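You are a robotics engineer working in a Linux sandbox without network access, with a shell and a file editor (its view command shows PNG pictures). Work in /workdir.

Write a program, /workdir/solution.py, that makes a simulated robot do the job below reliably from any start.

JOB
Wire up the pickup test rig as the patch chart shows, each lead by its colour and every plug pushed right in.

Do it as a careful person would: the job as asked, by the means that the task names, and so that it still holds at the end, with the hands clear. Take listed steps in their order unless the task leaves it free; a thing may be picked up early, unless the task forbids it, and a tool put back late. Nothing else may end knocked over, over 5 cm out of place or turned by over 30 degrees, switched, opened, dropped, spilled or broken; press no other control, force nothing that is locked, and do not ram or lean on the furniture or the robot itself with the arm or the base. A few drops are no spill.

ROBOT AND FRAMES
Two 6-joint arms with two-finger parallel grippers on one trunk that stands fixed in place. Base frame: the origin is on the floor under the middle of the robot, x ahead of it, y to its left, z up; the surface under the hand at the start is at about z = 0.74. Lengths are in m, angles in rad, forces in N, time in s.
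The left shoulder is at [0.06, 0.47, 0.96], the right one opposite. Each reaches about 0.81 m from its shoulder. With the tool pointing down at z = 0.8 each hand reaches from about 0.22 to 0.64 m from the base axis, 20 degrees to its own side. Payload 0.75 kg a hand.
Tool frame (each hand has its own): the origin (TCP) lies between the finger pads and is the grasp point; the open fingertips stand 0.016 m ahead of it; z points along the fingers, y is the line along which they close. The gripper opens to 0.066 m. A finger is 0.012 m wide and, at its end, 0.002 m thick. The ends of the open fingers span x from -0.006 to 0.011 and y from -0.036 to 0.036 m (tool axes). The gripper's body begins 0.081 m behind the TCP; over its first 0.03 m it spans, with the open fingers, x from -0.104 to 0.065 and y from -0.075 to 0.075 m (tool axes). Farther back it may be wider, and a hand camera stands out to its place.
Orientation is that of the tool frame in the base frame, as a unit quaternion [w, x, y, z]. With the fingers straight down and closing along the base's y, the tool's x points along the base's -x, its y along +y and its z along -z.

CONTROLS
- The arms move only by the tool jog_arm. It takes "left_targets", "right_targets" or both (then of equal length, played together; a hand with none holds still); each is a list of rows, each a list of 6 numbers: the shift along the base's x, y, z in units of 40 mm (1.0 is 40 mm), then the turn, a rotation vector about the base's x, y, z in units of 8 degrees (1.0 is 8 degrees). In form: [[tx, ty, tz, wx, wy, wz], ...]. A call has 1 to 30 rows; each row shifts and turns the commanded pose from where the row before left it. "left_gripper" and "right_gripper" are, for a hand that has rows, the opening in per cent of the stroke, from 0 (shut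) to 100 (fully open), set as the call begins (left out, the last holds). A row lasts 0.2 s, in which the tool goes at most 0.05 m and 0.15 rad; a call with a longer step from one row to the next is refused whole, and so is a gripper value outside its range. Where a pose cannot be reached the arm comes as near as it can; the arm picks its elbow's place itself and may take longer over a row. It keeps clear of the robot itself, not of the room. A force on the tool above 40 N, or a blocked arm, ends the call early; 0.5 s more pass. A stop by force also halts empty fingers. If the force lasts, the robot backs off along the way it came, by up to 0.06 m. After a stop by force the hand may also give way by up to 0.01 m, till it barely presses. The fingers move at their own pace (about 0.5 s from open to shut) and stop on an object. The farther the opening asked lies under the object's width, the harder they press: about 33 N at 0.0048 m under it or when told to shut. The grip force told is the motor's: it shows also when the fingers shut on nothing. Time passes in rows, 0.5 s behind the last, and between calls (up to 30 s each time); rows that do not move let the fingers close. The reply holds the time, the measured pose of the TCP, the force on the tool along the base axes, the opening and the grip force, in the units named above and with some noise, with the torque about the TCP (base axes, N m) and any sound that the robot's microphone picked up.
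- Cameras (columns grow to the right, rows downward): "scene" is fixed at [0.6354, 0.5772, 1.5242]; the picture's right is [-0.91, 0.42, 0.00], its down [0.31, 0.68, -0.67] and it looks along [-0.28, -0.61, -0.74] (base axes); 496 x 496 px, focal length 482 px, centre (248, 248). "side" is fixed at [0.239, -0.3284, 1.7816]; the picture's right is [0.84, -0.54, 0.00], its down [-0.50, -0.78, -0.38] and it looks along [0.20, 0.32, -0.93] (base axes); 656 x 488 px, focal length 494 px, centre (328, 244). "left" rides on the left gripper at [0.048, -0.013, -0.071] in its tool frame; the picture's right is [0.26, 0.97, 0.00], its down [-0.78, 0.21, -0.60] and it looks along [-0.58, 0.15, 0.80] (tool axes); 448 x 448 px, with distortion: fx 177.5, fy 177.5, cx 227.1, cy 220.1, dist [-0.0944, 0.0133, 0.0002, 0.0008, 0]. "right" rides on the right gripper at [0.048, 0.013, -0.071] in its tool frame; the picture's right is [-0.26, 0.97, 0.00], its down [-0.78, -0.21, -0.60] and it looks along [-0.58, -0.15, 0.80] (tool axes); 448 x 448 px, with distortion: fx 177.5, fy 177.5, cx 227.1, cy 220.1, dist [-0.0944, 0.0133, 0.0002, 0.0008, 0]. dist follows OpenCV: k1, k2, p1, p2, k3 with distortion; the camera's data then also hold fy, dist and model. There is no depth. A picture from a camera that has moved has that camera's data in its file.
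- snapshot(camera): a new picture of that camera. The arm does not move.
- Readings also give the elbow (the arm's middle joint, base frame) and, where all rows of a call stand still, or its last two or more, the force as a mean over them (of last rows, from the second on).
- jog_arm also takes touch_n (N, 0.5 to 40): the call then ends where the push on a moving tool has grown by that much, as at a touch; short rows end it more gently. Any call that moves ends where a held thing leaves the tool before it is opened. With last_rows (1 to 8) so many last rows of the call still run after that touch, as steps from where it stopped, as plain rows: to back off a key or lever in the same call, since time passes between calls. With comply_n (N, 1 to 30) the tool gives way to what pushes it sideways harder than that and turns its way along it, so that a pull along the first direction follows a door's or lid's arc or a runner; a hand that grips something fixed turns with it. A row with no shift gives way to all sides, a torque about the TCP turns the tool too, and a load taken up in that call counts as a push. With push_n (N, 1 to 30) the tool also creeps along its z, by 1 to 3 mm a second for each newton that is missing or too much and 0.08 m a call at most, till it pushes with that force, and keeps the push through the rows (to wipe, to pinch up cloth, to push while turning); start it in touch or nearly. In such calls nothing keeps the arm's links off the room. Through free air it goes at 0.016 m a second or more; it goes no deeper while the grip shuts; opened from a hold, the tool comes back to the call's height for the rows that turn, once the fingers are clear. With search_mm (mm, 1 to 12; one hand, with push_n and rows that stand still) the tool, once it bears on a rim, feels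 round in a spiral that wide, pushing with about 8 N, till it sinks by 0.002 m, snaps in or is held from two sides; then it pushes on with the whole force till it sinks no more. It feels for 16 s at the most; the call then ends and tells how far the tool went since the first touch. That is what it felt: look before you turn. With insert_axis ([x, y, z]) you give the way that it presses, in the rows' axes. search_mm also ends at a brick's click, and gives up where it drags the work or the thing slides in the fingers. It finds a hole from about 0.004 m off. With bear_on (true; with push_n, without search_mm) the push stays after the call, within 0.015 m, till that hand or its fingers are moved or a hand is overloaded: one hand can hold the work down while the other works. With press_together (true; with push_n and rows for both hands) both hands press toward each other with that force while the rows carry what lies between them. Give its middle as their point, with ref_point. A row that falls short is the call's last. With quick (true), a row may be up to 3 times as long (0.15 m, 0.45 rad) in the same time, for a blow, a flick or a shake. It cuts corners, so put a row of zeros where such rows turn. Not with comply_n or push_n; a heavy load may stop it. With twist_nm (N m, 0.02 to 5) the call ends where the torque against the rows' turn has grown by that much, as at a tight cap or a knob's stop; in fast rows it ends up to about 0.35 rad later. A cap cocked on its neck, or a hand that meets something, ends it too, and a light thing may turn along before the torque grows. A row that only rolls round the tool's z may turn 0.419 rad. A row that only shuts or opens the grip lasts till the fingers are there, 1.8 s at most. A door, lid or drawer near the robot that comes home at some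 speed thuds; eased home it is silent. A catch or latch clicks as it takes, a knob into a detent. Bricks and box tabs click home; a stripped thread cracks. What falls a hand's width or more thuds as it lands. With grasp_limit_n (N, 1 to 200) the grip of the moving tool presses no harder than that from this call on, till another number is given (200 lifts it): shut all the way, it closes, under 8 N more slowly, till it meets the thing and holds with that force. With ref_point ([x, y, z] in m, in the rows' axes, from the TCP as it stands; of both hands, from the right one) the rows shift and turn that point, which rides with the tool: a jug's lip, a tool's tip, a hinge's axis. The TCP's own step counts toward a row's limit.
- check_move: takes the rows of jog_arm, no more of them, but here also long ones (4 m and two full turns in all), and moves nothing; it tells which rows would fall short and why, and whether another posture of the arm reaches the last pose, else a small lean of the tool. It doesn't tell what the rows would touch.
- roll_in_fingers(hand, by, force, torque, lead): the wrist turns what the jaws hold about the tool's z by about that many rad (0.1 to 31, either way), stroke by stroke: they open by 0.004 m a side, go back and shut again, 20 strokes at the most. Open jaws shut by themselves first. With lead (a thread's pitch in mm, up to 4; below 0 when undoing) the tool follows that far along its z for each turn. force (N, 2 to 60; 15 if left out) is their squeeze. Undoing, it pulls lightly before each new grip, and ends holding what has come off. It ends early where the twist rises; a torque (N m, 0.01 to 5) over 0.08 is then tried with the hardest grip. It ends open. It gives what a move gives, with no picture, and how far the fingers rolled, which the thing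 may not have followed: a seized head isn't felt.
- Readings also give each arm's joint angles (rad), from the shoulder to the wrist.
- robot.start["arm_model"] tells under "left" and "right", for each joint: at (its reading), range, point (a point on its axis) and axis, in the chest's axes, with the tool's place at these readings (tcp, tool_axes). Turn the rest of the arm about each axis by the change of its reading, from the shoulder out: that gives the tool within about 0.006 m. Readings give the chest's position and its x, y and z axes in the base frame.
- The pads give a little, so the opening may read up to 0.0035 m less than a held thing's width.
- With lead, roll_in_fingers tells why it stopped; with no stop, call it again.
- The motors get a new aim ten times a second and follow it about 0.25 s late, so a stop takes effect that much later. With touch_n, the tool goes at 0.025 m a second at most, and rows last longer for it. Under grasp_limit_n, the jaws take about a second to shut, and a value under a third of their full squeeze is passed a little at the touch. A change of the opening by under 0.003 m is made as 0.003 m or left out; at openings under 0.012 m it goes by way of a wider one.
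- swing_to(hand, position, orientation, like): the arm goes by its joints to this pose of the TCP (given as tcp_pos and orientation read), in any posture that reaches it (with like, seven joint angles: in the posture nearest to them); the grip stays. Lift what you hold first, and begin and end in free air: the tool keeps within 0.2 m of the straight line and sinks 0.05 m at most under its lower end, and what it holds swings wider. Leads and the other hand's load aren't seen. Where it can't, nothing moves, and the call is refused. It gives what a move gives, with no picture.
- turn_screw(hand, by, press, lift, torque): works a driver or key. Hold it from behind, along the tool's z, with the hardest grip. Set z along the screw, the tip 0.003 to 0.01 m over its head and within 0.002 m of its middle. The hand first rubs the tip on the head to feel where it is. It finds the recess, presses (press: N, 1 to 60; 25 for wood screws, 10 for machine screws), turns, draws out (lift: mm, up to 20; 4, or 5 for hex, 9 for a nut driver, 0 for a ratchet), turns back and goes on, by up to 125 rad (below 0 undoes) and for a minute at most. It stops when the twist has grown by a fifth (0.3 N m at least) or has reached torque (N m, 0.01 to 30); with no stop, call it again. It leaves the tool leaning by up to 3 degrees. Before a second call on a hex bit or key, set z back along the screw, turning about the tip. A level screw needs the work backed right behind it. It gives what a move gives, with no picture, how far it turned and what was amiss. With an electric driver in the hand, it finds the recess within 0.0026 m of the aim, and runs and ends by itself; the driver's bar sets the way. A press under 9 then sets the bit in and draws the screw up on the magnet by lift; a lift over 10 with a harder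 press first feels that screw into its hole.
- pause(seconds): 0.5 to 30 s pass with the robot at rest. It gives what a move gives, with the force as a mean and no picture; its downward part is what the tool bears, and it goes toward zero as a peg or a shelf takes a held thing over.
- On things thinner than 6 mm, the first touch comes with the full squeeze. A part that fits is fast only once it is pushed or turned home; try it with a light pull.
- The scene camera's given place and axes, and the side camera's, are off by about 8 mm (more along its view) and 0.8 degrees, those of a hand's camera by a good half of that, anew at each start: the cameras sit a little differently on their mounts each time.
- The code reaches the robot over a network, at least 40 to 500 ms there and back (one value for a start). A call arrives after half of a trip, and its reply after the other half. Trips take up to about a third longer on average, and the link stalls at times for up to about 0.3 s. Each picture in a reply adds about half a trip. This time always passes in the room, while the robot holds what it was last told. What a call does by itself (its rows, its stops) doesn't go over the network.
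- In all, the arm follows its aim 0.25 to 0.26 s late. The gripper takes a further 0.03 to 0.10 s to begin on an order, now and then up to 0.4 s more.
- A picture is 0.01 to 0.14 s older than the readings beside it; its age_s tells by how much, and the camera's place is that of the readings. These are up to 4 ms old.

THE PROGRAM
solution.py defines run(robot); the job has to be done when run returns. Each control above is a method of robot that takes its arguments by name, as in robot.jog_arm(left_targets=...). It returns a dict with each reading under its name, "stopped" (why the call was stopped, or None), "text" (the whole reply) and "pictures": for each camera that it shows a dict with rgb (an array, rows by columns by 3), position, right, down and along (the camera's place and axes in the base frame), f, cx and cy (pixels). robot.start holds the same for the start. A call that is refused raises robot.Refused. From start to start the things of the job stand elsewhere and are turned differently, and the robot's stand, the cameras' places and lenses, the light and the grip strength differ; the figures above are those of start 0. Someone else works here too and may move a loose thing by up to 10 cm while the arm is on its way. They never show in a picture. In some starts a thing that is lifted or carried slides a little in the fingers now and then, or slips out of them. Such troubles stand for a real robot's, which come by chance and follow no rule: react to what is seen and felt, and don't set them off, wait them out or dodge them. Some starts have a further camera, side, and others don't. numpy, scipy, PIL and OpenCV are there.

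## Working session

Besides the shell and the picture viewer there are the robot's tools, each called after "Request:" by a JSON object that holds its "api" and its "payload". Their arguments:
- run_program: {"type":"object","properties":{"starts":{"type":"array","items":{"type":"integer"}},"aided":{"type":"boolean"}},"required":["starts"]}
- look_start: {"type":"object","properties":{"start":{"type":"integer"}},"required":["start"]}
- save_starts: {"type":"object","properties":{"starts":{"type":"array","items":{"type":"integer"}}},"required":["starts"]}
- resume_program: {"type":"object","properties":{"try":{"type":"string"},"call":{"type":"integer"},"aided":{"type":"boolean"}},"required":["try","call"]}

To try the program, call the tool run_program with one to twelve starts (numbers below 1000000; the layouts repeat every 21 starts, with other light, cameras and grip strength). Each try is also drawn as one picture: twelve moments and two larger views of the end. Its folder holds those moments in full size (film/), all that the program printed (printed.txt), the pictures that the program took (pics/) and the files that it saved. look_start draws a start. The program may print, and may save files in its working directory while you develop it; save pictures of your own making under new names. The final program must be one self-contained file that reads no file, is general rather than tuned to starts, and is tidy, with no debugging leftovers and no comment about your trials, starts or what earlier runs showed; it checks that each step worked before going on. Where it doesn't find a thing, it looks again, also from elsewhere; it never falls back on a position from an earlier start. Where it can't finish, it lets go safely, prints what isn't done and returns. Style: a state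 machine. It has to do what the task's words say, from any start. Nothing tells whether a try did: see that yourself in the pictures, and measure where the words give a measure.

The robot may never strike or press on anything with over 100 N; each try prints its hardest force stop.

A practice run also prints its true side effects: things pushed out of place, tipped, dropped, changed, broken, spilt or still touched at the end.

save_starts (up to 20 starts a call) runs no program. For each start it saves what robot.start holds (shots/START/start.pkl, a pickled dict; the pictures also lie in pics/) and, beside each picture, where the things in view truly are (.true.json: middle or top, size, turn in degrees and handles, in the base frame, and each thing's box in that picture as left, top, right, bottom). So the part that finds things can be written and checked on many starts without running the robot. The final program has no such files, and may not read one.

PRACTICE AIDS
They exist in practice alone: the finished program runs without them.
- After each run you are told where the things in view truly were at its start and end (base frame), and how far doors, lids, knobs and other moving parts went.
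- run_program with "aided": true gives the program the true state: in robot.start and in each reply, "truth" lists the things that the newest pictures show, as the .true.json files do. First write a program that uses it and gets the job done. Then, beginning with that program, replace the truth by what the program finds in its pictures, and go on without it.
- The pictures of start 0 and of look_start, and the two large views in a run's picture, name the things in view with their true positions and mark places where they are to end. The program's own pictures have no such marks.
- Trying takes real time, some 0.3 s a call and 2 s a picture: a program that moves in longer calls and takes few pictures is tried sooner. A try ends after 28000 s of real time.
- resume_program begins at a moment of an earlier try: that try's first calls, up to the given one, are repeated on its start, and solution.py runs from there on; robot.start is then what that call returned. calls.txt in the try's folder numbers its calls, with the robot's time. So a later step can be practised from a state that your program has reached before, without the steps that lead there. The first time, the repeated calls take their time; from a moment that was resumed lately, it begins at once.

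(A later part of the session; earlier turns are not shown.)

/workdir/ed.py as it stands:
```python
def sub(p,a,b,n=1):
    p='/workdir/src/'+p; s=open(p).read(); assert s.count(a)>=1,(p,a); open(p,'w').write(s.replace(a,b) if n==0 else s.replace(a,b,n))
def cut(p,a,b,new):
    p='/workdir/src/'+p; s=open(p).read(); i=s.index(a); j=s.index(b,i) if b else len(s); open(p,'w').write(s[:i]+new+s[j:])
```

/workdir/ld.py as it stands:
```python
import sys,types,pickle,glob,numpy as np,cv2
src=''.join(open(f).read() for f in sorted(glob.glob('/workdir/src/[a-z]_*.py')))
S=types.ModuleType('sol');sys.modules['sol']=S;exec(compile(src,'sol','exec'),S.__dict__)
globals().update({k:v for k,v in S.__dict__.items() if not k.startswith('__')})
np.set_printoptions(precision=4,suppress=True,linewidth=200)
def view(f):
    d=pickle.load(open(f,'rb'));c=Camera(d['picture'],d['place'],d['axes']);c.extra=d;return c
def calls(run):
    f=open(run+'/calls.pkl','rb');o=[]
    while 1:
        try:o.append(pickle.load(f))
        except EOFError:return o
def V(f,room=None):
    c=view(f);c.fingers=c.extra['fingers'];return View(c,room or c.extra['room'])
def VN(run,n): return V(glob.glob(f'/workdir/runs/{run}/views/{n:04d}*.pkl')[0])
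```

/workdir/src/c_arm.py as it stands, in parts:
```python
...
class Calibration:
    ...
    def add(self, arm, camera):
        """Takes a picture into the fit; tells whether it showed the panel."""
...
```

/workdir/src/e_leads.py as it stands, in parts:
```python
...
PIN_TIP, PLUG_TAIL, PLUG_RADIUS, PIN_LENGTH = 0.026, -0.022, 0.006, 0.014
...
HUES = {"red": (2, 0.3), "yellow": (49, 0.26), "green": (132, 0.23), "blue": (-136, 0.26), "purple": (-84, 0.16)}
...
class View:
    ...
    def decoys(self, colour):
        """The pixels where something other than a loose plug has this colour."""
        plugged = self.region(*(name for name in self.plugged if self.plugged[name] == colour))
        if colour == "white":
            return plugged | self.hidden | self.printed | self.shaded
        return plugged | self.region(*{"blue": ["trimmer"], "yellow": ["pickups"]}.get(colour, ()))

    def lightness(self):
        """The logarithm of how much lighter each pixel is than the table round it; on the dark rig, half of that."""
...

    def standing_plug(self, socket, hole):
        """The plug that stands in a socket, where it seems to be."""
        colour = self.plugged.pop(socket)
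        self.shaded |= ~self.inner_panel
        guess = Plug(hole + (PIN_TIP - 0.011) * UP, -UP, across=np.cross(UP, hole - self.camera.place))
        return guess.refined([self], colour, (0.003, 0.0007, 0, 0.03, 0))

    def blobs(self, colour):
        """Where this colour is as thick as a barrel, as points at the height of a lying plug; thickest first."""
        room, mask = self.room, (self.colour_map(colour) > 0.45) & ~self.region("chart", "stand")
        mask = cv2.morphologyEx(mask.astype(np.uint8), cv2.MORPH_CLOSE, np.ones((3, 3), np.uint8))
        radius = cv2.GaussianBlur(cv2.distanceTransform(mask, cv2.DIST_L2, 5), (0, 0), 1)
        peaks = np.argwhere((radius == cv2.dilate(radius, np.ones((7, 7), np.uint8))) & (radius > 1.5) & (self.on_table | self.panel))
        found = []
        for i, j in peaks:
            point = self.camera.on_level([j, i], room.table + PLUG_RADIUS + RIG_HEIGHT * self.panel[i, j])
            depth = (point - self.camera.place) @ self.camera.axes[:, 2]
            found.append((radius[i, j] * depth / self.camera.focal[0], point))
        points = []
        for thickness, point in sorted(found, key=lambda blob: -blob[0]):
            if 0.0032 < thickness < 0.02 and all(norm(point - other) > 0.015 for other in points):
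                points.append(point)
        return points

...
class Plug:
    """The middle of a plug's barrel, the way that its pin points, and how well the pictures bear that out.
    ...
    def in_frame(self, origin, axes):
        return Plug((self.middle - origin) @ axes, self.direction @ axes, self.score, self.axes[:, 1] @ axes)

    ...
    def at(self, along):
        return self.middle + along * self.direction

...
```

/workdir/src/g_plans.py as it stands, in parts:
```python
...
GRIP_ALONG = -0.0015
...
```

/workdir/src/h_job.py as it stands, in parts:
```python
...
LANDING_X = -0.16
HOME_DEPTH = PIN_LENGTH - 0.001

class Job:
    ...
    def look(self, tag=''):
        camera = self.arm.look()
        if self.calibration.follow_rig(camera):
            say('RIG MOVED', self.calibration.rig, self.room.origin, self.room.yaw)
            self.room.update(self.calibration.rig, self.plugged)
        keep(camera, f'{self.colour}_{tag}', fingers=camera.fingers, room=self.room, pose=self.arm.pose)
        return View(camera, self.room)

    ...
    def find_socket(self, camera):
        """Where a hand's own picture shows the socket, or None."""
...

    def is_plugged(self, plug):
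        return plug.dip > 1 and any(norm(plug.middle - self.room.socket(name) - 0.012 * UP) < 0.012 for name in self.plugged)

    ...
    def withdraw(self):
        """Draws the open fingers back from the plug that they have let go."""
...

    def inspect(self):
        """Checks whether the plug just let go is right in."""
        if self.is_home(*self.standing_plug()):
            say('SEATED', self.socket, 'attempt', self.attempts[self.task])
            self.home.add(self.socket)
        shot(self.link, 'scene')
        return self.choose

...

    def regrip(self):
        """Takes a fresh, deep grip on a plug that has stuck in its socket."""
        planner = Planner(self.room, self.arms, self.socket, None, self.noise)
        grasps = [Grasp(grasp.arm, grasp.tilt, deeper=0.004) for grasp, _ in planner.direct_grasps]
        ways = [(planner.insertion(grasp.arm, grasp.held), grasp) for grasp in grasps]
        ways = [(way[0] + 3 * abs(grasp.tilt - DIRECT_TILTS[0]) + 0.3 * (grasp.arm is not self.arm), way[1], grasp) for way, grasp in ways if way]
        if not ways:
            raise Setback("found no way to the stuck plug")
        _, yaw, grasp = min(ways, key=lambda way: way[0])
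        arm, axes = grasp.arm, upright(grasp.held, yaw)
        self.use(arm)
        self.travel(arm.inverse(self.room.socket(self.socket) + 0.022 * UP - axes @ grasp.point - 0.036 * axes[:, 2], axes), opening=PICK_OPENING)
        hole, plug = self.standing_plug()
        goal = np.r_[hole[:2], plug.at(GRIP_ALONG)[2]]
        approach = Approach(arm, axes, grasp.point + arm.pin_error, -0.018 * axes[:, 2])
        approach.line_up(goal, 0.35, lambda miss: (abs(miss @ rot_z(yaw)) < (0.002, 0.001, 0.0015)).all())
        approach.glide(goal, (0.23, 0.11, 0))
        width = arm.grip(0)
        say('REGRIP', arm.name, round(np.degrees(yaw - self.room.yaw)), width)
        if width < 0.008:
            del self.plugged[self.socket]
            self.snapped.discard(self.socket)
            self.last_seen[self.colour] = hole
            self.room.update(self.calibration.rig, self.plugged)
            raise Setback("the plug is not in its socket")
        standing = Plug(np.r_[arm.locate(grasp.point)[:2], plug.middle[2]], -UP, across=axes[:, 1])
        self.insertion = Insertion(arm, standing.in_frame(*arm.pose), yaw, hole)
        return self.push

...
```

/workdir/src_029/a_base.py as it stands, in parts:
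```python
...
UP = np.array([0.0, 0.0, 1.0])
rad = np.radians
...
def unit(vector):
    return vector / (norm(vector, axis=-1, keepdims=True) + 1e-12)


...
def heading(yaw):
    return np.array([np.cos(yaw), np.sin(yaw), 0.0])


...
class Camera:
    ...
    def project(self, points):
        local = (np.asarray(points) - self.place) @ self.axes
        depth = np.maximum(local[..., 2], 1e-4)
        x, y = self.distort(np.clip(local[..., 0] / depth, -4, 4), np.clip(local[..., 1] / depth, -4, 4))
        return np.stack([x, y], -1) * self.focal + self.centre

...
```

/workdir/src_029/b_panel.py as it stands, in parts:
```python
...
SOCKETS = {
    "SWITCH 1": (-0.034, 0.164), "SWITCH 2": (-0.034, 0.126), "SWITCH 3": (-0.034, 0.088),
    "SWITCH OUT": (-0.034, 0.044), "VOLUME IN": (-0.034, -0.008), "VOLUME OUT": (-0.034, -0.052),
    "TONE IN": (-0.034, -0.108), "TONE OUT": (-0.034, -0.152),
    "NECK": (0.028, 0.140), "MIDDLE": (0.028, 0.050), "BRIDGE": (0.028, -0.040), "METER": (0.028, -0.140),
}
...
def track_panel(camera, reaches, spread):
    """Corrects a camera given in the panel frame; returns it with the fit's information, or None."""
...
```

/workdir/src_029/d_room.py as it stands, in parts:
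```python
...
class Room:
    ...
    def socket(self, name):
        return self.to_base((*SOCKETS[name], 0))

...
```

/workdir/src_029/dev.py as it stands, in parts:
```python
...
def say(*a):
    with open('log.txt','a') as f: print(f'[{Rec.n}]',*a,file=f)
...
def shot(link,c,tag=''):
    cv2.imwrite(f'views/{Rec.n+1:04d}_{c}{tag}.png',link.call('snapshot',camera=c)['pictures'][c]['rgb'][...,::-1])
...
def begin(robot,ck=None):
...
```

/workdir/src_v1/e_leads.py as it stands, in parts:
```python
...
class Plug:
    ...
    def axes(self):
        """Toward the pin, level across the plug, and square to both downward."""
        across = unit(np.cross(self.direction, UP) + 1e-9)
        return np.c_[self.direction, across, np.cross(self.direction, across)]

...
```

View /workdir/m.png

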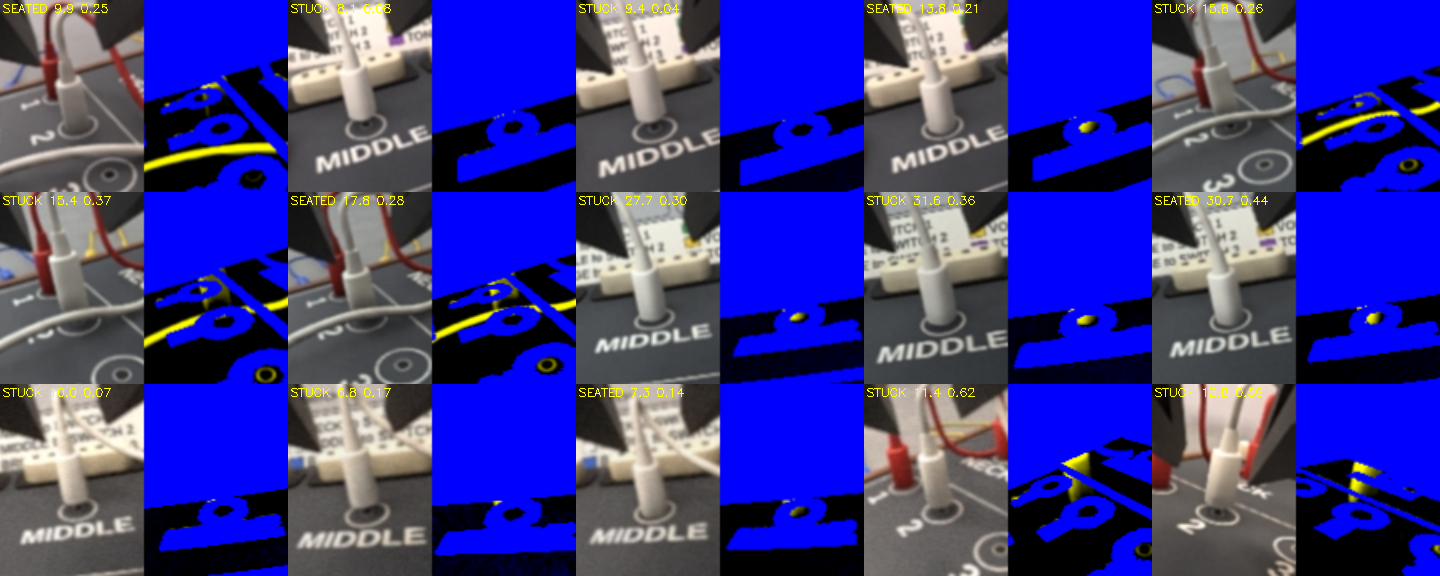

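```bash
cd /workdir && cat > t24.py <<'E'
from ld import *
import re,sys
def gap(v,hole,colour):
    cam=v.camera;toward=unit((cam.place-hole)*(1,1,0));base=np.arctan2(toward[1],toward[0])
    rim=np.array([heading(base+a) for a in np.linspace(-0.9,0.9,11)])*PLUG_RADIUS
    hs=np.arange(-0.003,0.0121,0.00025)
    signal=np.log(v.rgb.mean(-1)+10) if colour=='white' else v.rgb@np.cos(rad(HUES[colour][0]-np.array([0,120,240])))
    prof=np.median(map_coordinates(signal,cam.project(hole+rim[None]+hs[:,None,None]*UP).T[::-1],order=1),axis=0)
    step=np.array([np.min(prof[k+4:k+14])-prof[k-4] for k in range(8,len(hs)-14)])
    return hs[8+step.argmax()]*1000,step.max()
out={}
for run in sorted(glob.glob('runs/029_start*')):
    log=open(run+'/log.txt').read()
    for f in sorted(glob.glob(run+'/views/*_standing.pkl')):
        n=int(f.split('/')[-1][:4]);m=[x for x in re.finditer(r'\[(\d+)\] (SEATED|STUCK) (.*) attempt',log) if int(x.group(1))<n][-1]
        sock=m.group(3);v=V(f);room=v.room;cam=v.camera;col=f.split('_')[-2]
        exp=cam.in_frame(room.origin,room.axes);fo=track_panel(exp,(8,4),(0.003,0.006))
        if not fo or sock not in v.plugged: continue
        hole=cam.place+cam.axes@fo[0].axes.T@(np.r_[SOCKETS[sock],0]-fo[0].place)
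        g,s=gap(v,hole,col);out.setdefault((col=='white',m.group(2)),[]).append(round(float(g),1))
        if col!='white': out.setdefault(('tmpl',m.group(2)),[]).append(round(14-float((hole-v.standing_plug(sock,hole).at(PIN_TIP))[2])*1000,1))
for k,v in out.items(): print(k,sorted(v))
E
python3 t24.py
```

```text
(False, 'SEATED') [0.5, 0.5, 0.5, 0.5, 0.5, 0.5, 0.5, 0.5, 0.5, 0.5, 0.5, 0.5, 0.5, 0.5, 0.8, 0.8, 0.8, 0.8, 0.8, 0.8, 0.8, 0.8, 0.8, 0.8, 0.8, 0.8, 0.8, 0.8, 0.8, 0.8, 1.0, 1.0, 1.0, 1.0, 1.0, 1.0, 1.0, 1.0, 1.0, 1.0, 1.0, 1.0, 1.0, 1.0, 1.3, 1.3, 1.3, 1.5, 1.8, 3.0, 3.5]
('tmpl', 'SEATED') [-1.3, -0.9, -0.8, -0.8, -0.7, -0.7, -0.6, -0.6, -0.5, -0.5, -0.5, -0.5, -0.5, -0.5, -0.4, -0.3, -0.3, -0.3, -0.3, -0.3, -0.2, -0.2, -0.2, -0.2, -0.1, -0.0, 0.0, -0.0, 0.0, 0.0, 0.0, 0.1, 0.1, 0.2, 0.2, 0.2, 0.2, 0.2, 0.2, 0.2, 0.2, 0.2, 0.3, 0.3, 0.3, 0.3, 0.5, 0.6, 0.8, 0.8, 1.2]
(True, 'SEATED') [0.8, 0.8, 0.8, 0.8, 0.8, 1.0, 1.3, 1.3, 1.3, 1.3, 1.5, 1.8, 2.0, 4.5, 4.8, 5.3]
(True, 'STUCK') [2.0, 2.3, 4.8, 4.8, 4.8, 4.8, 4.8, 4.8, 5.0, 5.0, 5.0, 5.5, 5.8, 5.8, 6.5, 6.8]
(False, 'STUCK') [2.5, 2.8, 2.8, 3.0, 3.3, 3.5, 3.8, 3.8, 4.0, 4.0, 4.0, 4.0, 4.0, 4.3, 4.3, 4.3, 4.5, 4.8, 4.8, 4.8, 4.8, 4.8, 4.8, 4.8, 5.0, 5.0, 5.0, 5.3, 5.5, 5.5, 5.5, 5.8, 5.8, 5.8, 6.0, 6.3, 6.5, 6.5, 6.5, 6.8, 7.0, 7.3]
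('tmpl', 'STUCK') [1.2, 1.5, 1.6, 1.6, 1.7, 1.8, 2.4, 2.8, 3.0, 3.1, 3.2, 3.3, 3.3, 3.4, 3.5, 3.5, 3.8, 4.0, 4.1, 4.1, 4.2, 4.2, 4.3, 4.3, 4.3, 4.4, 4.4, 4.6, 4.6, 4.6, 4.7, 4.8, 4.8, 4.8, 5.0, 5.0, 5.4, 5.6, 5.6, 5.7, 5.9, 6.0]
```

```bash
cd /workdir && python3 - <<'E'
from ed import *
cut('e_leads.py','    def standing_plug(self, socket, hole):','    def blobs(','''    def signal(self, colour):
        """A picture in which a plug of this colour is bright."""
        if colour == "white":
            return self.rgb.mean(-1)
        return self.rgb @ np.cos(rad(HUES[colour][0] - np.array([0, 120, 240])))

    def gap(self, colour, hole):
        """How high over its socket the lower edge of a standing plug's barrel shows."""
        toward = self.camera.place - hole
        rim = [hole + PLUG_RADIUS * heading(np.arctan2(toward[1], toward[0]) + turn) for turn in np.linspace(-0.9, 0.9, 11)]
        heights = np.arange(-0.002, 0.013, 0.00025)
        pixels = self.camera.project(rim + heights[:, None, None] * UP)
        profile = np.median(map_coordinates(self.signal(colour), pixels.T[::-1], order=1), axis=0)
        rises = np.array([profile[k + 8:k + 18].min() - profile[k] for k in range(len(heights) - 18)])
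        first = np.argmax(rises >= min(0.5 * rises.max(), rises.max()))
        return max(heights[first + rises[first:first + 7].argmax()], 0)

''')
sub('e_leads.py','''        if colour == "white":
            signal = self.rgb.mean(-1)
        else:
            signal = self.rgb @ np.cos(rad(HUES[colour][0] - np.array([0, 120, 240])))
        steps = np''','''        signal, steps = self.signal(colour), np''')
sub('e_leads.py','signal, steps = self.signal(colour), np.linspace','signal, steps = self.signal(colour), np.linspace')
E
sed -i 's/g,s=gap(v,hole,col)/g=v.gap(col,hole)*1000/; /tmpl/d' t24.py; grep -n "signal" src/e_leads.py | cut -c1-150; python3 t24.py
```

```text
115:    def signal(self, colour):
127:        profile = np.median(map_coordinates(self.signal(colour), pixels.T[::-1], order=1), axis=0)
177:        signal, steps = self.signal(colour), np.linspace(-3, 3, 25) * pixel
181:            profile = map_coordinates(signal, camera.project(points).T[::-1], order=1).T
(False, 'SEATED') [0.0, 0.0, 0.0, 0.0, 0.0, 0.0, 0.0, 0.0, 0.0, 0.0, 0.0, 0.0, 0.0, 0.0, 0.0, 0.0, 0.0, 0.0, 0.0, 0.0, 0.0, 0.0, 0.0, 0.0, 0.0, 0.0, 0.0, 0.0, 0.0, 0.0, 0.0, 0.0, 0.0, 0.0, 0.0, 0.0, 0.0, 0.0, 0.0, 0.0, 0.0, 0.0, 0.0, 0.0, 0.0, 0.0, 0.3, 0.5, 0.5, 1.5, 1.5]
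(True, 'SEATED') [0.0, 0.0, 0.0, 0.0, 0.0, 0.3, 0.3, 0.3, 0.3, 0.5, 0.5, 0.7, 0.7, 1.0, 1.3, 3.8]
(True, 'STUCK') [1.0, 1.3, 3.8, 3.8, 3.8, 3.8, 3.8, 4.0, 4.2, 4.2, 4.2, 4.5, 4.8, 5.2, 6.0, 6.2]
(False, 'STUCK') [1.3, 1.5, 1.7, 2.0, 2.3, 2.3, 2.8, 2.8, 2.8, 3.0, 3.0, 3.0, 3.0, 3.0, 3.0, 3.0, 3.5, 3.8, 3.8, 3.8, 3.8, 3.8, 3.8, 3.8, 3.8, 3.8, 4.0, 4.0, 4.5, 4.5, 4.5, 4.5, 4.8, 4.8, 5.0, 5.2, 5.2, 5.2, 5.5, 5.8, 6.0, 6.0]
```

```bash
cd /workdir && python3 - <<'E'
from ed import *
sub('e_leads.py','rises >= min(0.5 * rises.max(), rises.max())','rises > 0.5 * rises.max()')
sub('h_job.py','HOME_DEPTH = PIN_LENGTH - 0.001','HOME_GAP = 0.0012')
cut('h_job.py','    def inspect(self):','    def regrip(self):','''    def inspect(self):
        """Checks whether the plug just let go is right in."""
        self.check_home()
        shot(self.link, 'scene')
        return self.choose

''')
sub('h_job.py','    def is_plugged(self, plug):','''    def check_home(self):
        """Looks at the plug in the socket; returns the socket's place and the gap under the plug's barrel.

        A plug is home once it has snapped and shows no gap. After several further pushes one of the two signs will do.
        """
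        view = self.look('standing')
        hole = self.find_socket(view.camera)
        gap = 0.004 if hole is None else view.gap(self.colour, hole)
        signs = (self.socket in self.snapped) + int(gap < HOME_GAP)
        say('standing', hole is not None and round(gap * 1000, 1))
        if signs + (self.attempts[self.socket] > 3) >= 2:
            say('SEATED', self.socket, 'attempt', self.attempts[self.task])
            self.home.add(self.socket)
        return self.room.socket(self.socket) if hole is None else hole, gap

    def is_plugged(self, plug):''')
sub('h_job.py','''        hole, plug = self.standing_plug()
        goal = np.r_[hole[:2], plug.at(GRIP_ALONG)[2]]
''','''        hole, gap = self.check_home()
        if self.socket in self.home:
            self.withdraw()
            return self.choose
        plug = Plug(hole + (PIN_TIP - PIN_LENGTH + min(gap + 0.0005, 0.007)) * UP, -UP)
        goal = plug.at(GRIP_ALONG)
''')
E
sed -n '/def choose/,/def find/p' src/h_job.py; grep -n "standing_plug\|inner_panel" src/*.py | cut -c1-120; cat > e.py <<'E'
LIMIT=3300
def run(robot): begin(robot)
E
./mk.sh e.py && python3 -c "import solution"; cat mock.py | head -30
```

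```text
    def choose(self):
        """Takes the leads of the back row first, from left to right; one that keeps failing waits for the others."""
        order = sorted(self.wiring, key=lambda colour: max(SOCKETS[name] for name in self.wiring[colour]), reverse=True)
        tasks = [(colour, *(name for name in self.wiring[colour] if name not in self.plugged)) for colour in order]
        stuck = [name for name in self.plugged if name not in self.home]
        tasks = [task for task in stuck + [task for task in tasks if task[1:]] if self.attempts[task] < MOST_ATTEMPTS]
        if not tasks:
            return self.finish
        self.task = min(tasks, key=self.turn)
        self.attempts[self.task] += 1
        if self.task in stuck:
            self.socket, self.colour = self.task, self.plugged[self.task]
            return self.regrip
        self.colour, *free = self.task
        anchor = next((name for name in self.wiring[self.colour] if name in self.plugged), None)
        self.planners = [Planner(self.room, self.arms, name, anchor, self.noise) for name in free]
        return self.find

    def find(self):
src/e_leads.py:47:        self.inner_panel = self.panel & (abs(x) < RIG_HALF[0] - 0.003) & (abs(y) < RIG_HALF[1] - 0.012
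src/e_leads.py:82:        return np.where(self.inner_panel, above(self.inner_panel & ~self.printed, 2), above(table, 1))
import sys,os,runpy; sys.path.insert(0,'/workdir')
from lib import *
class M:
    class Refused(Exception): pass
    def __init__(s):
        s.start=pickle.load(open('/workdir/shots/0/start.pkl','rb')); s.r=dict(s.start)
        import tr; os.chdir('/workdir'); s.start['truth']=s.r['truth']=tr.truth(0); os.chdir('/tmp')
        s.c={h:(np.array(s.r[h+'_tcp_pos']),Rq(s.r[h+'_orientation'])) for h in SH}
    def jog_arm(s,**k):
        for h in SH:
            rows=k.get(h+'_targets')
            if rows is None: continue
            assert len(rows)<=30
            p,R=s.c[h]
            for r in rows:
                r=np.array(r); assert np.linalg.norm(r[:3])*.04<=.05 and D(8)*np.linalg.norm(r[3:])<=.15,r
                p=p+r[:3]*.04;R=Rot.from_rotvec(r[3:]*D(8)).as_matrix()@R
            s.c[h]=(p,R);q=Rot.from_matrix(R).as_quat()
            s.r=dict(s.r);s.r[h+'_tcp_pos']=list(p);s.r[h+'_orientation']=[q[3],*q[:3]]
        return s.r
    def __getattr__(s,n): return lambda **k:s.r
m=M()
runpy.run_path('/workdir/solution.py')['run'](m); print('mock ok')
```

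Request:
{"api": "run_program", "payload": {"starts": [3,4,6,7,9,10,11,12,14,15,16,17]}}

```text
start 3: the program ran to its end; ended at 1656 s after 871 calls; force stops 0; side effects: none; picture: runs/030_start3/film.png
truly, at the start (base frame, m): red patch lead middle [0.448, 0.299, 0.743]; red plug middle [0.389, 0.233, 0.746], turned 157.0 degrees; red plug middle [0.429, 0.219, 0.746], turned 123.0 degrees; white patch lead middle [0.306, -0.362, 0.743]; white plug middle [0.329, -0.28, 0.746], turned 61.0 degrees; white plug middle [0.364, -0.299, 0.746], turned 62.0 degrees; blue patch lead middle [0.538, 0.267, 0.747]; blue plug middle [0.487, 0.204, 0.746], turned -141.0 degrees; blue plug middle [0.512, 0.191, 0.747], turned 81.0 degrees; green patch lead middle [0.501, -0.413, 0.743]; green plug middle [0.508, -0.328, 0.746], turned 72.0 degrees; green plug middle [0.546, -0.34, 0.746], turned 72.0 degrees; yellow patch lead middle [0.551, 0.32, 0.743]; yellow plug middle [0.56, 0.234, 0.746], turned 19.0 degrees; yellow plug middle [0.597, 0.247, 0.746], turned 109.0 degrees; purple patch lead middle [0.71, -0.406, 0.743]
truly, at the end (base frame, m): red patch lead middle [0.503, 0.074, 0.812]; red plug middle [0.469, 0.099, 0.792], turned -137.0 degrees; red plug middle [0.531, 0.075, 0.792], turned 1.0 degrees; white patch lead middle [0.511, 0.043, 0.821]; white plug middle [0.469, 0.061, 0.792], turned -100.0 degrees; white plug middle [0.539, -0.018, 0.79], turned 108.0 degrees; blue patch lead middle [0.529, -0.03, 0.843]; blue plug middle [0.53, -0.105, 0.792], turned 50.0 degrees; blue plug middle [0.469, 0.023, 0.792], turned -101.0 degrees; green patch lead middle [0.502, -0.047, 0.854]; green plug middle [0.468, -0.021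, 0.792], turned -167.0 degrees; green plug middle [0.468, -0.073, 0.793], turned 97.0 degrees; yellow patch lead middle [0.501, -0.155, 0.859]; yellow plug middle [0.468, -0.117, 0.792], turned -28.0 degrees; yellow plug middle [0.468, -0.173, 0.792], turned 36.0 degrees; purple patch lead middle [0.51, -0.227, 0.814]
Not done: no plug is seated in MIDDLE.

start 4: the program ran to its end; ended at 1185 s after 560 calls; force stops 0; side effects: none; picture: runs/030_start4/film.png
truly, at the start (base frame, m): red patch lead middle [0.3, 0.239, 0.743]; red plug middle [0.3, 0.153, 0.746], turned 104.0 degrees; red plug middle [0.339, 0.163, 0.746], turned 104.0 degrees; white patch lead middle [0.367, -0.307, 0.743]; white plug middle [0.299, -0.254, 0.746], turned 129.0 degrees; white plug middle [0.33, -0.229, 0.746], turned 129.0 degrees; blue patch lead middle [0.505, 0.273, 0.743]; blue plug middle [0.508, 0.187, 0.746], turned 105.0 degrees; blue plug middle [0.546, 0.198, 0.746], turned 105.0 degrees; green plug middle [0.506, -0.335, 0.746], turned 85.0 degrees; green plug middle [0.546, -0.338, 0.746], turned 86.0 degrees; yellow patch lead middle [0.701, 0.264, 0.743]; yellow plug middle [0.666, 0.186, 0.746], turned 79.0 degrees; yellow plug middle [0.705, 0.178, 0.746], turned 79.0 degrees; purple patch lead middle [0.603, -0.403, 0.743]; purple plug middle [0.583, -0.32, 0.746], turned 90.0 degrees
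truly, at the end (base frame, m): red patch lead middle [0.538, 0.115, 0.849]; red plug middle [0.484, 0.099, 0.792], turned 5.0 degrees; red plug middle [0.543, 0.068, 0.792], turned -2.0 degrees; white patch lead middle [0.533, 0.04, 0.839]; white plug middle [0.48, 0.061, 0.792], turned -114.0 degrees; white plug middle [0.533, -0.021, 0.792], turned 176.0 degrees; blue patch lead middle [0.503, -0.027, 0.817]; blue plug middle [0.524, -0.11, 0.792], turned -80.0 degrees; blue plug middle [0.476, 0.023, 0.792], turned 13.0 degrees; green patch lead middle [0.489, -0.046, 0.816]; green plug middle [0.471, -0.02, 0.792], turned -171.0 degrees; green plug middle [0.465, -0.072, 0.792], turned 12.0 degrees; yellow patch lead middle [0.483, -0.148, 0.815]; yellow plug middle [0.455, -0.172, 0.792], turned -20.0 degrees; yellow plug middle [0.46, -0.116, 0.792], turned 47.0 degrees; purple patch lead middle [0.499, -0.178, 0.819]

start 6: the program ran to its end; ended at 1168 s after 525 calls; force stops 0; side effects: none; picture: runs/030_start6/film.png
truly, at the start (base frame, m): red patch lead middle [0.399, 0.291, 0.746]; red plug middle [0.414, 0.208, 0.746], turned 44.0 degrees; red plug middle [0.373, 0.207, 0.746], turned 149.0 degrees; white patch lead middle [0.367, -0.406, 0.743]; white plug middle [0.345, -0.323, 0.746], turned 92.0 degrees; white plug middle [0.385, -0.322, 0.746], turned 92.0 degrees; blue patch lead middle [0.517, 0.264, 0.743]; blue plug middle [0.518, 0.179, 0.746], turned 173.0 degrees; blue plug middle [0.543, 0.183, 0.746], turned 146.0 degrees; green patch lead middle [0.544, -0.414, 0.743]; green plug middle [0.512, -0.335, 0.746], turned 98.0 degrees; green plug middle [0.552, -0.329, 0.746], turned 99.0 degrees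; yellow patch lead middle [0.673, 0.303, 0.743]; yellow plug middle [0.62, 0.235, 0.746], turned 65.0 degrees; yellow plug middle [0.656, 0.219, 0.746], turned 65.0 degrees; purple patch lead middle [0.711, -0.382, 0.743]
truly, at the end (base frame, m): red patch lead middle [0.492, 0.119, 0.833]; red plug middle [0.502, 0.073, 0.792], turned 178.0 degrees; red plug middle [0.441, 0.099, 0.792], turned -179.0 degrees; white patch lead middle [0.482, 0.051, 0.838]; white plug middle [0.439, 0.061, 0.792], turned -108.0 degrees; white plug middle [0.498, -0.017, 0.792], turned -122.0 degrees; blue patch lead middle [0.46, -0.027, 0.817]; blue plug middle [0.495, -0.107, 0.792], turned -42.0 degrees; blue plug middle [0.438, 0.023, 0.792], turned 16.0 degrees; green patch lead middle [0.466, -0.026, 0.823]; green plug middle [0.436, -0.021, 0.792], turned -166.0 degrees; green plug middle [0.435, -0.073, 0.792], turned 90.0 degrees; yellow patch lead middle [0.451, -0.177, 0.837]; yellow plug middle [0.431, -0.173, 0.792], turned -25.0 degrees; yellow plug middle [0.433, -0.117, 0.792], turned 7.0 degrees; purple patch lead middle [0.468, -0.21, 0.813]

start 7: the program ran to its end; ended at 1157 s after 558 calls; force stops 0; side effects: none; picture: runs/030_start7/film.png
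truly, at the start (base frame, m): red patch lead middle [0.452, 0.247, 0.743]; red plug middle [0.393, 0.185, 0.746], turned 109.0 degrees; red plug middle [0.427, 0.165, 0.746], turned 110.0 degrees; white patch lead middle [0.37, -0.451, 0.743]; white plug middle [0.36, -0.366, 0.746], turned 83.0 degrees; white plug middle [0.4, -0.371, 0.746], turned 84.0 degrees; blue patch lead middle [0.469, 0.264, 0.747]; blue plug middle [0.491, 0.182, 0.747], turned 95.0 degrees; blue plug middle [0.515, 0.203, 0.746], turned -41.0 degrees; green patch lead middle [0.553, -0.438, 0.743]; green plug middle [0.496, -0.374, 0.746], turned 119.0 degrees; green plug middle [0.531, -0.355, 0.746], turned 119.0 degrees; yellow patch lead middle [0.591, 0.238, 0.743]; yellow plug middle [0.583, 0.157, 0.746], turned 38.0 degrees; yellow plug middle [0.615, 0.153, 0.746], turned -22.0 degrees; purple patch lead middle [0.644, -0.437, 0.743]
truly, at the end (base frame, m): red patch lead middle [0.48, 0.034, 0.814]; red plug middle [0.445, 0.054, 0.792], turned -116.0 degrees; red plug middle [0.509, 0.035, 0.792], turned 3.0 degrees; white patch lead middle [0.506, 0.005, 0.833]; white plug middle [0.448, 0.016, 0.792], turned -98.0 degrees; white plug middle [0.516, -0.055, 0.792], turned -92.0 degrees; blue patch lead middle [0.479, -0.066, 0.824]; blue plug middle [0.523, -0.145, 0.792], turned -40.0 degrees; blue plug middle [0.451, -0.022, 0.792], turned -2.0 degrees; green patch lead middle [0.488, -0.081, 0.833]; green plug middle [0.454, -0.066, 0.792], turned -164.0 degrees; green plug middle [0.458, -0.118, 0.792], turned 15.0 degrees; yellow patch lead middle [0.501, -0.196, 0.844]; yellow plug middle [0.466, -0.217, 0.792], turned -17.0 degrees; yellow plug middle [0.462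, -0.162, 0.793], turned 3.0 degrees; purple patch lead middle [0.515, -0.257, 0.816]

start 9: the program ran to its end; ended at 1703 s after 716 calls; force stops 0; side effects: none; picture: runs/030_start9/film.png
truly, at the start (base frame, m): red patch lead middle [0.408, 0.204, 0.743]; red plug middle [0.352, 0.139, 0.746], turned 63.0 degrees; red plug middle [0.388, 0.121, 0.746], turned 63.0 degrees; white patch lead middle [0.353, -0.371, 0.743]; white plug middle [0.311, -0.296, 0.746], turned 105.0 degrees; white plug middle [0.35, -0.285, 0.746], turned 106.0 degrees; blue patch lead middle [0.489, 0.268, 0.743]; blue plug middle [0.504, 0.183, 0.746], turned 114.0 degrees; blue plug middle [0.541, 0.199, 0.746], turned 114.0 degrees; green patch lead middle [0.542, -0.415, 0.743]; green plug middle [0.492, -0.346, 0.746], turned 112.0 degrees; green plug middle [0.529, -0.33, 0.746], turned 113.0 degrees; yellow patch lead middle [0.587, 0.274, 0.743]; yellow plug middle [0.604, 0.19, 0.746], turned 114.0 degrees; yellow plug middle [0.64, 0.206, 0.746], turned 114.0 degrees; purple patch lead middle [0.611, -0.416, 0.743]
truly, at the end (base frame, m): red patch lead middle [0.551, 0.111, 0.819]; red plug middle [0.495, 0.092, 0.792], turned -11.0 degrees; red plug middle [0.558, 0.072, 0.793], turned -14.0 degrees; white patch lead middle [0.548, 0.038, 0.824]; white plug middle [0.497, 0.054, 0.792], turned -143.0 degrees; white plug middle [0.563, -0.018, 0.792], turned -158.0 degrees; blue patch lead middle [0.549, -0.033, 0.84]; blue plug middle [0.569, -0.108, 0.792], turned 8.0 degrees; blue plug middle [0.499, 0.016, 0.792], turned -21.0 degrees; green patch lead middle [0.54, -0.046, 0.822]; green plug middle [0.502, -0.028, 0.792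], turned -167.0 degrees; green plug middle [0.505, -0.08, 0.793], turned 54.0 degrees; yellow patch lead middle [0.548, -0.149, 0.844]; yellow plug middle [0.511, -0.18, 0.792], turned -11.0 degrees; yellow plug middle [0.507, -0.124, 0.792], turned 136.0 degrees; purple patch lead middle [0.568, -0.251, 0.831]

start 10: the program ran to its end; ended at 1286 s after 628 calls; force stops 16, the hardest at 40 N; side effects: none; picture: runs/030_start10/film.png
truly, at the start (base frame, m): red patch lead middle [0.439, 0.3, 0.743]; red plug middle [0.401, 0.223, 0.746], turned 78.0 degrees; red plug middle [0.44, 0.214, 0.746], turned 77.0 degrees; white patch lead middle [0.362, -0.368, 0.743]; white plug middle [0.331, -0.288, 0.746], turned 98.0 degrees; white plug middle [0.371, -0.283, 0.746], turned 98.0 degrees; blue patch lead middle [0.502, 0.285, 0.743]; blue plug middle [0.487, 0.201, 0.746], turned 94.0 degrees; blue plug middle [0.527, 0.203, 0.746], turned 94.0 degrees; green patch lead middle [0.51, -0.446, 0.743]; green plug middle [0.51, -0.36, 0.746], turned 77.0 degrees; green plug middle [0.549, -0.369, 0.746], turned 77.0 degrees; yellow patch lead middle [0.691, 0.281, 0.743]; yellow plug middle [0.627, 0.223, 0.746], turned 55.0 degrees; yellow plug middle [0.66, 0.2, 0.746], turned 55.0 degrees; purple patch lead middle [0.578, -0.385, 0.743]
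truly, at the end (base frame, m): red patch lead middle [0.442, 0.163, 0.866]; red plug middle [0.409, 0.139, 0.794], turned 18.0 degrees; red plug middle [0.474, 0.13, 0.793], turned 23.0 degrees; white patch lead middle [0.48, 0.091, 0.823]; white plug middle [0.417, 0.102, 0.792], turned -124.0 degrees; white plug middle [0.494, 0.042, 0.792], turned 149.0 degrees; blue patch lead middle [0.459, 0.022, 0.817]; blue plug middle [0.514, -0.046, 0.792], turned -25.0 degrees; blue plug middle [0.426, 0.065, 0.792], turned 31.0 degrees; green patch lead middle [0.477, 0.011, 0.845]; green plug middle [0.435, 0.022, 0.792], turned -152.0 degrees; green plug middle [0.447, -0.028, 0.792], turned 20.0 degrees; yellow patch lead middle [0.465, -0.097, 0.875]; yellow plug middle [0.456, -0.071, 0.792], turned 17.0 degrees; yellow plug middle [0.469, -0.126, 0.792], turned 10.0 degrees; purple patch lead middle [0.537, -0.187, 0.832]

start 11: the program ran to its end; ended at 1273 s after 596 calls; force stops 0; side effects: none; picture: runs/030_start11/film.png
truly, at the start (base frame, m): red patch lead middle [0.364, 0.297, 0.743]; red plug middle [0.337, 0.215, 0.746], turned 86.0 degrees; red plug middle [0.377, 0.212, 0.746], turned 85.0 degrees; white patch lead middle [0.369, -0.388, 0.743]; white plug middle [0.379, -0.303, 0.746], turned 70.0 degrees; white plug middle [0.416, -0.317, 0.746], turned 71.0 degrees; blue patch lead middle [0.53, 0.321, 0.743]; blue plug middle [0.485, 0.248, 0.746], turned 72.0 degrees; blue plug middle [0.522, 0.235, 0.746], turned 72.0 degrees; green patch lead middle [0.495, -0.45, 0.743]; green plug middle [0.486, -0.365, 0.746], turned 83.0 degrees; green plug middle [0.525, -0.37, 0.746], turned 83.0 degrees; yellow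 patch lead middle [0.673, 0.256, 0.743]; yellow plug middle [0.685, 0.171, 0.746], turned 111.0 degrees; yellow plug middle [0.722, 0.185, 0.746], turned 111.0 degrees; purple patch lead middle [0.595, -0.418, 0.743]
truly, at the end (base frame, m): red patch lead middle [0.566, 0.138, 0.829]; red plug middle [0.509, 0.12, 0.792], turned 4.0 degrees; red plug middle [0.57, 0.092, 0.792], turned -4.0 degrees; white patch lead middle [0.539, 0.02, 0.813]; white plug middle [0.507, 0.082, 0.792], turned -147.0 degrees; white plug middle [0.565, 0.003, 0.792], turned -171.0 degrees; blue patch lead middle [0.551, -0.007, 0.831]; blue plug middle [0.56, -0.087, 0.792], turned -176.0 degrees; blue plug middle [0.505, 0.044, 0.792], turned 12.0 degrees; green patch lead middle [0.526, -0.004, 0.816]; green plug middle [0.502, 0.0, 0.792], turned -168.0 degrees; green plug middle [0.5, -0.052, 0.792], turned 166.0 degrees; yellow patch lead middle [0.526, -0.111, 0.859]; yellow plug middle [0.497, -0.096, 0.792], turned 5.0 degrees; yellow plug middle [0.494, -0.152, 0.792], turned -26.0 degrees; purple patch lead middle [0.536, -0.21, 0.813]

start 12: the program ran to its end; ended at 1356 s after 669 calls; force stops 0; side effects: none; picture: runs/030_start12/film.png
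truly, at the start (base frame, m): red patch lead middle [0.408, 0.254, 0.743]; red plug middle [0.356, 0.186, 0.746], turned 67.0 degrees; red plug middle [0.392, 0.17, 0.746], turned 66.0 degrees; white patch lead middle [0.458, -0.46, 0.743]; white plug middle [0.43, -0.377, 0.746], turned 25.0 degrees; white plug middle [0.469, -0.377, 0.746], turned 165.0 degrees; blue patch lead middle [0.512, 0.332, 0.743]; blue plug middle [0.503, 0.247, 0.746], turned 98.0 degrees; blue plug middle [0.543, 0.252, 0.746], turned 98.0 degrees; green patch lead middle [0.525, -0.429, 0.743]; green plug middle [0.508, -0.347, 0.746], turned 135.0 degrees; green plug middle [0.544, -0.344, 0.746], turned -180.0 degrees; yellow patch lead middle [0.574, 0.266, 0.743]; yellow plug middle [0.564, 0.181, 0.746], turned 97.0 degrees; yellow plug middle [0.604, 0.185, 0.746], turned 96.0 degrees; purple patch lead middle [0.697, -0.373, 0.743]
truly, at the end (base frame, m): red patch lead middle [0.493, 0.109, 0.824]; red plug middle [0.436, 0.088, 0.792], turned 2.0 degrees; red plug middle [0.499, 0.066, 0.792], turned -1.0 degrees; white patch lead middle [0.461, 0.023, 0.853]; white plug middle [0.437, 0.05, 0.792], turned -77.0 degrees; white plug middle [0.501, -0.024, 0.792], turned 180.0 degrees; blue patch lead middle [0.471, -0.036, 0.818]; blue plug middle [0.503, -0.114, 0.792], turned -82.0 degrees; blue plug middle [0.438, 0.012, 0.792], turned 22.0 degrees; green patch lead middle [0.474, -0.066, 0.819]; green plug middle [0.439, -0.032, 0.792], turned -172.0 degrees; green plug middle [0.44, -0.084, 0.792], turned 76.0 degrees; yellow patch lead middle [0.439, -0.146, 0.87]; yellow plug middle [0.443, -0.184, 0.792], turned -6.0 degrees; yellow plug middle [0.441, -0.128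, 0.792], turned 143.0 degrees; purple patch lead middle [0.48, -0.215, 0.812]

start 14: the program ran to its end; ended at 1495 s after 654 calls; force stops 0; side effects: none; picture: runs/030_start14/film.png
truly, at the start (base frame, m): red patch lead middle [0.328, 0.175, 0.743]; red plug middle [0.311, 0.091, 0.746], turned 93.0 degrees; red plug middle [0.351, 0.093, 0.746], turned 92.0 degrees; white patch lead middle [0.392, -0.491, 0.743]; white plug middle [0.405, -0.407, 0.746], turned 67.0 degrees; white plug middle [0.442, -0.422, 0.746], turned 68.0 degrees; blue patch lead middle [0.546, 0.208, 0.743]; blue plug middle [0.494, 0.14, 0.746], turned 66.0 degrees; blue plug middle [0.53, 0.124, 0.746], turned 66.0 degrees; green patch lead middle [0.541, -0.521, 0.743]; green plug middle [0.513, -0.44, 0.746], turned 95.0 degrees; green plug middle [0.553, -0.436, 0.746], turned 96.0 degrees; yellow patch lead middle [0.64, 0.211, 0.743]; yellow plug middle [0.591, 0.14, 0.746], turned 69.0 degrees; yellow plug middle [0.629, 0.125, 0.746], turned 68.0 degrees; purple patch lead middle [0.631, -0.522, 0.743]
truly, at the end (base frame, m): red patch lead middle [0.521, -0.008, 0.815]; red plug middle [0.538, -0.019, 0.792], turned -22.0 degrees; red plug middle [0.479, 0.012, 0.792], turned 147.0 degrees; white patch lead middle [0.514, -0.045, 0.835]; white plug middle [0.475, -0.026, 0.792], turned -106.0 degrees; white plug middle [0.527, -0.108, 0.793], turned 149.0 degrees; blue patch lead middle [0.503, -0.118, 0.837]; blue plug middle [0.517, -0.197, 0.792], turned -89.0 degrees; blue plug middle [0.47, -0.064, 0.792], turned -20.0 degrees; green patch lead middle [0.505, -0.137, 0.841]; green plug middle [0.459, -0.159, 0.792], turned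 -134.0 degrees; green plug middle [0.465, -0.107, 0.792], turned -175.0 degrees; yellow patch lead middle [0.487, -0.244, 0.836]; yellow plug middle [0.448, -0.258, 0.792], turned -21.0 degrees; yellow plug middle [0.454, -0.203, 0.792], turned 46.0 degrees; purple patch lead middle [0.484, -0.289, 0.812]

start 15: the program ran to its end; ended at 1146 s after 547 calls; force stops 0; side effects: none; picture: runs/030_start15/film.png
truly, at the start (base frame, m): red patch lead middle [0.383, 0.215, 0.743]; red plug middle [0.338, 0.142, 0.746], turned 73.0 degrees; red plug middle [0.376, 0.13, 0.746], turned 72.0 degrees; white patch lead middle [0.375, -0.39, 0.744]; white plug middle [0.346, -0.309, 0.746], turned 97.0 degrees; white plug middle [0.386, -0.307, 0.746], turned -173.0 degrees; blue patch lead middle [0.532, 0.279, 0.743]; blue plug middle [0.505, 0.198, 0.746], turned 85.0 degrees; blue plug middle [0.544, 0.194, 0.746], turned 85.0 degrees; green patch lead middle [0.405, -0.466, 0.743]; green plug middle [0.391, -0.382, 0.746], turned -140.0 degrees; green plug middle [0.431, -0.384, 0.746], turned 86.0 degrees; yellow patch lead middle [0.628, 0.196, 0.743]; yellow plug middle [0.585, 0.121, 0.746], turned 74.0 degrees; yellow plug middle [0.624, 0.11, 0.746], turned 73.0 degrees; purple patch lead middle [0.64, -0.464, 0.743]
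truly, at the end (base frame, m): red patch lead middle [0.534, 0.054, 0.833]; red plug middle [0.477, 0.032, 0.792], turned 3.0 degrees; red plug middle [0.539, 0.008, 0.792], turned -5.0 degrees; white patch lead middle [0.531, -0.026, 0.828]; white plug middle [0.478, -0.006, 0.792], turned -131.0 degrees; white plug middle [0.54, -0.081, 0.792], turned 142.0 degrees; blue patch lead middle [0.514, -0.09, 0.836]; blue plug middle [0.54, -0.171, 0.792], turned -46.0 degrees; blue plug middle [0.478, -0.044, 0.792], turned -11.0 degrees; green patch lead middle [0.515, -0.113, 0.824]; green plug middle [0.478, -0.088, 0.792], turned -174.0 degrees; green plug middle [0.478, -0.14, 0.792], turned 101.0 degrees; yellow patch lead middle [0.515, -0.214, 0.858]; yellow plug middle [0.478, -0.184, 0.792], turned -43.0 degrees; yellow plug middle [0.479, -0.24, 0.792], turned -22.0 degrees; purple patch lead middle [0.52, -0.308, 0.852]

start 16: the program ran to its end; ended at 1425 s after 655 calls; force stops 1, the hardest at 40 N; side effects: none; picture: runs/030_start16/film.png
truly, at the start (base frame, m): red patch lead middle [0.34, 0.289, 0.743]; red plug middle [0.355, 0.205, 0.746], turned 114.0 degrees; red plug middle [0.391, 0.221, 0.746], turned 114.0 degrees; white patch lead middle [0.438, -0.417, 0.743]; white plug middle [0.408, -0.337, 0.746], turned 97.0 degrees; white plug middle [0.447, -0.332, 0.746], turned 98.0 degrees; blue patch lead middle [0.508, 0.297, 0.743]; blue plug middle [0.498, 0.211, 0.746], turned 97.0 degrees; blue plug middle [0.538, 0.216, 0.746], turned 97.0 degrees; green patch lead middle [0.666, -0.27, 0.743]; green plug middle [0.63, -0.192, 0.746], turned 101.0 degrees; green plug middle [0.669, -0.184, 0.746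], turned 102.0 degrees; yellow patch lead middle [0.635, 0.307, 0.743]; yellow plug middle [0.605, 0.226, 0.746], turned 82.0 degrees; yellow plug middle [0.644, 0.221, 0.746], turned 82.0 degrees; purple patch lead middle [0.572, -0.456, 0.743]
truly, at the end (base frame, m): red patch lead middle [0.512, 0.119, 0.828]; red plug middle [0.457, 0.097, 0.792], turned -1.0 degrees; red plug middle [0.519, 0.072, 0.792], turned 1.0 degrees; white patch lead middle [0.504, 0.046, 0.841]; white plug middle [0.457, 0.059, 0.792], turned -104.0 degrees; white plug middle [0.519, -0.017, 0.792], turned 150.0 degrees; blue patch lead middle [0.477, -0.029, 0.817]; blue plug middle [0.518, -0.107, 0.792], turned 5.0 degrees; blue plug middle [0.457, 0.021, 0.792], turned 11.0 degrees; green patch lead middle [0.618, -0.24, 0.743]; green plug middle [0.615, -0.155, 0.746], turned 115.0 degrees; green plug middle [0.671, -0.168, 0.746], turned -61.0 degrees; yellow patch lead middle [0.49, -0.161, 0.842]; yellow plug middle [0.456, -0.175, 0.792], turned -22.0 degrees; yellow plug middle [0.456, -0.12, 0.792], turned -14.0 degrees; purple patch lead middle [0.508, -0.249, 0.825]
Not done: no plug is seated in SWITCH OUT, VOLUME IN.

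start 17: the program ran to its end; ended at 1337 s after 622 calls; force stops 0; side effects: none; picture: runs/030_start17/film.png
truly, at the start (base frame, m): red patch lead middle [0.425, 0.06, 0.743]; red plug middle [0.362, 0.001, 0.746], turned 57.0 degrees; red plug middle [0.396, -0.021, 0.746], turned 57.0 degrees; white patch lead middle [0.344, -0.398, 0.743]; white plug middle [0.354, -0.313, 0.746], turned 69.0 degrees; white plug middle [0.392, -0.327, 0.746], turned 70.0 degrees; blue patch lead middle [0.521, 0.227, 0.743]; blue plug middle [0.505, 0.142, 0.746], turned 94.0 degrees; blue plug middle [0.545, 0.145, 0.746], turned 93.0 degrees; green patch lead middle [0.506, -0.544, 0.743]; green plug middle [0.508, -0.459, 0.746], turned 75.0 degrees; green plug middle [0.547, -0.469, 0.746], turned 76.0 degrees; yellow patch lead middle [0.635, 0.209, 0.743]; yellow plug middle [0.602, 0.129, 0.746], turned 81.0 degrees; yellow plug middle [0.642, 0.123, 0.746], turned 80.0 degrees; purple patch lead middle [0.62, -0.497, 0.743]
truly, at the end (base frame, m): red patch lead middle [0.578, 0.027, 0.83]; red plug middle [0.589, -0.015, 0.792], turned 58.0 degrees; red plug middle [0.527, 0.01, 0.792], turned -10.0 degrees; white patch lead middle [0.344, -0.399, 0.743]; white plug middle [0.354, -0.313, 0.746], turned 20.0 degrees; white plug middle [0.398, -0.331, 0.746], turned 152.0 degrees; blue patch lead middle [0.578, -0.123, 0.839]; blue plug middle [0.585, -0.195, 0.792], turned -45.0 degrees; blue plug middle [0.526, -0.066, 0.792], turned -30.0 degrees; green patch lead middle [0.555, -0.115, 0.834]; green plug middle [0.525, -0.11, 0.792], turned -106.0 degrees; green plug middle [0.523, -0.162, 0.792], turned 137.0 degrees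; yellow patch lead middle [0.551, -0.243, 0.857]; yellow plug middle [0.521, -0.261, 0.792], turned -22.0 degrees; yellow plug middle [0.522, -0.206, 0.792], turned 15.0 degrees; purple patch lead middle [0.555, -0.288, 0.814]
Not done: no plug is seated in SWITCH 2, MIDDLE.
```

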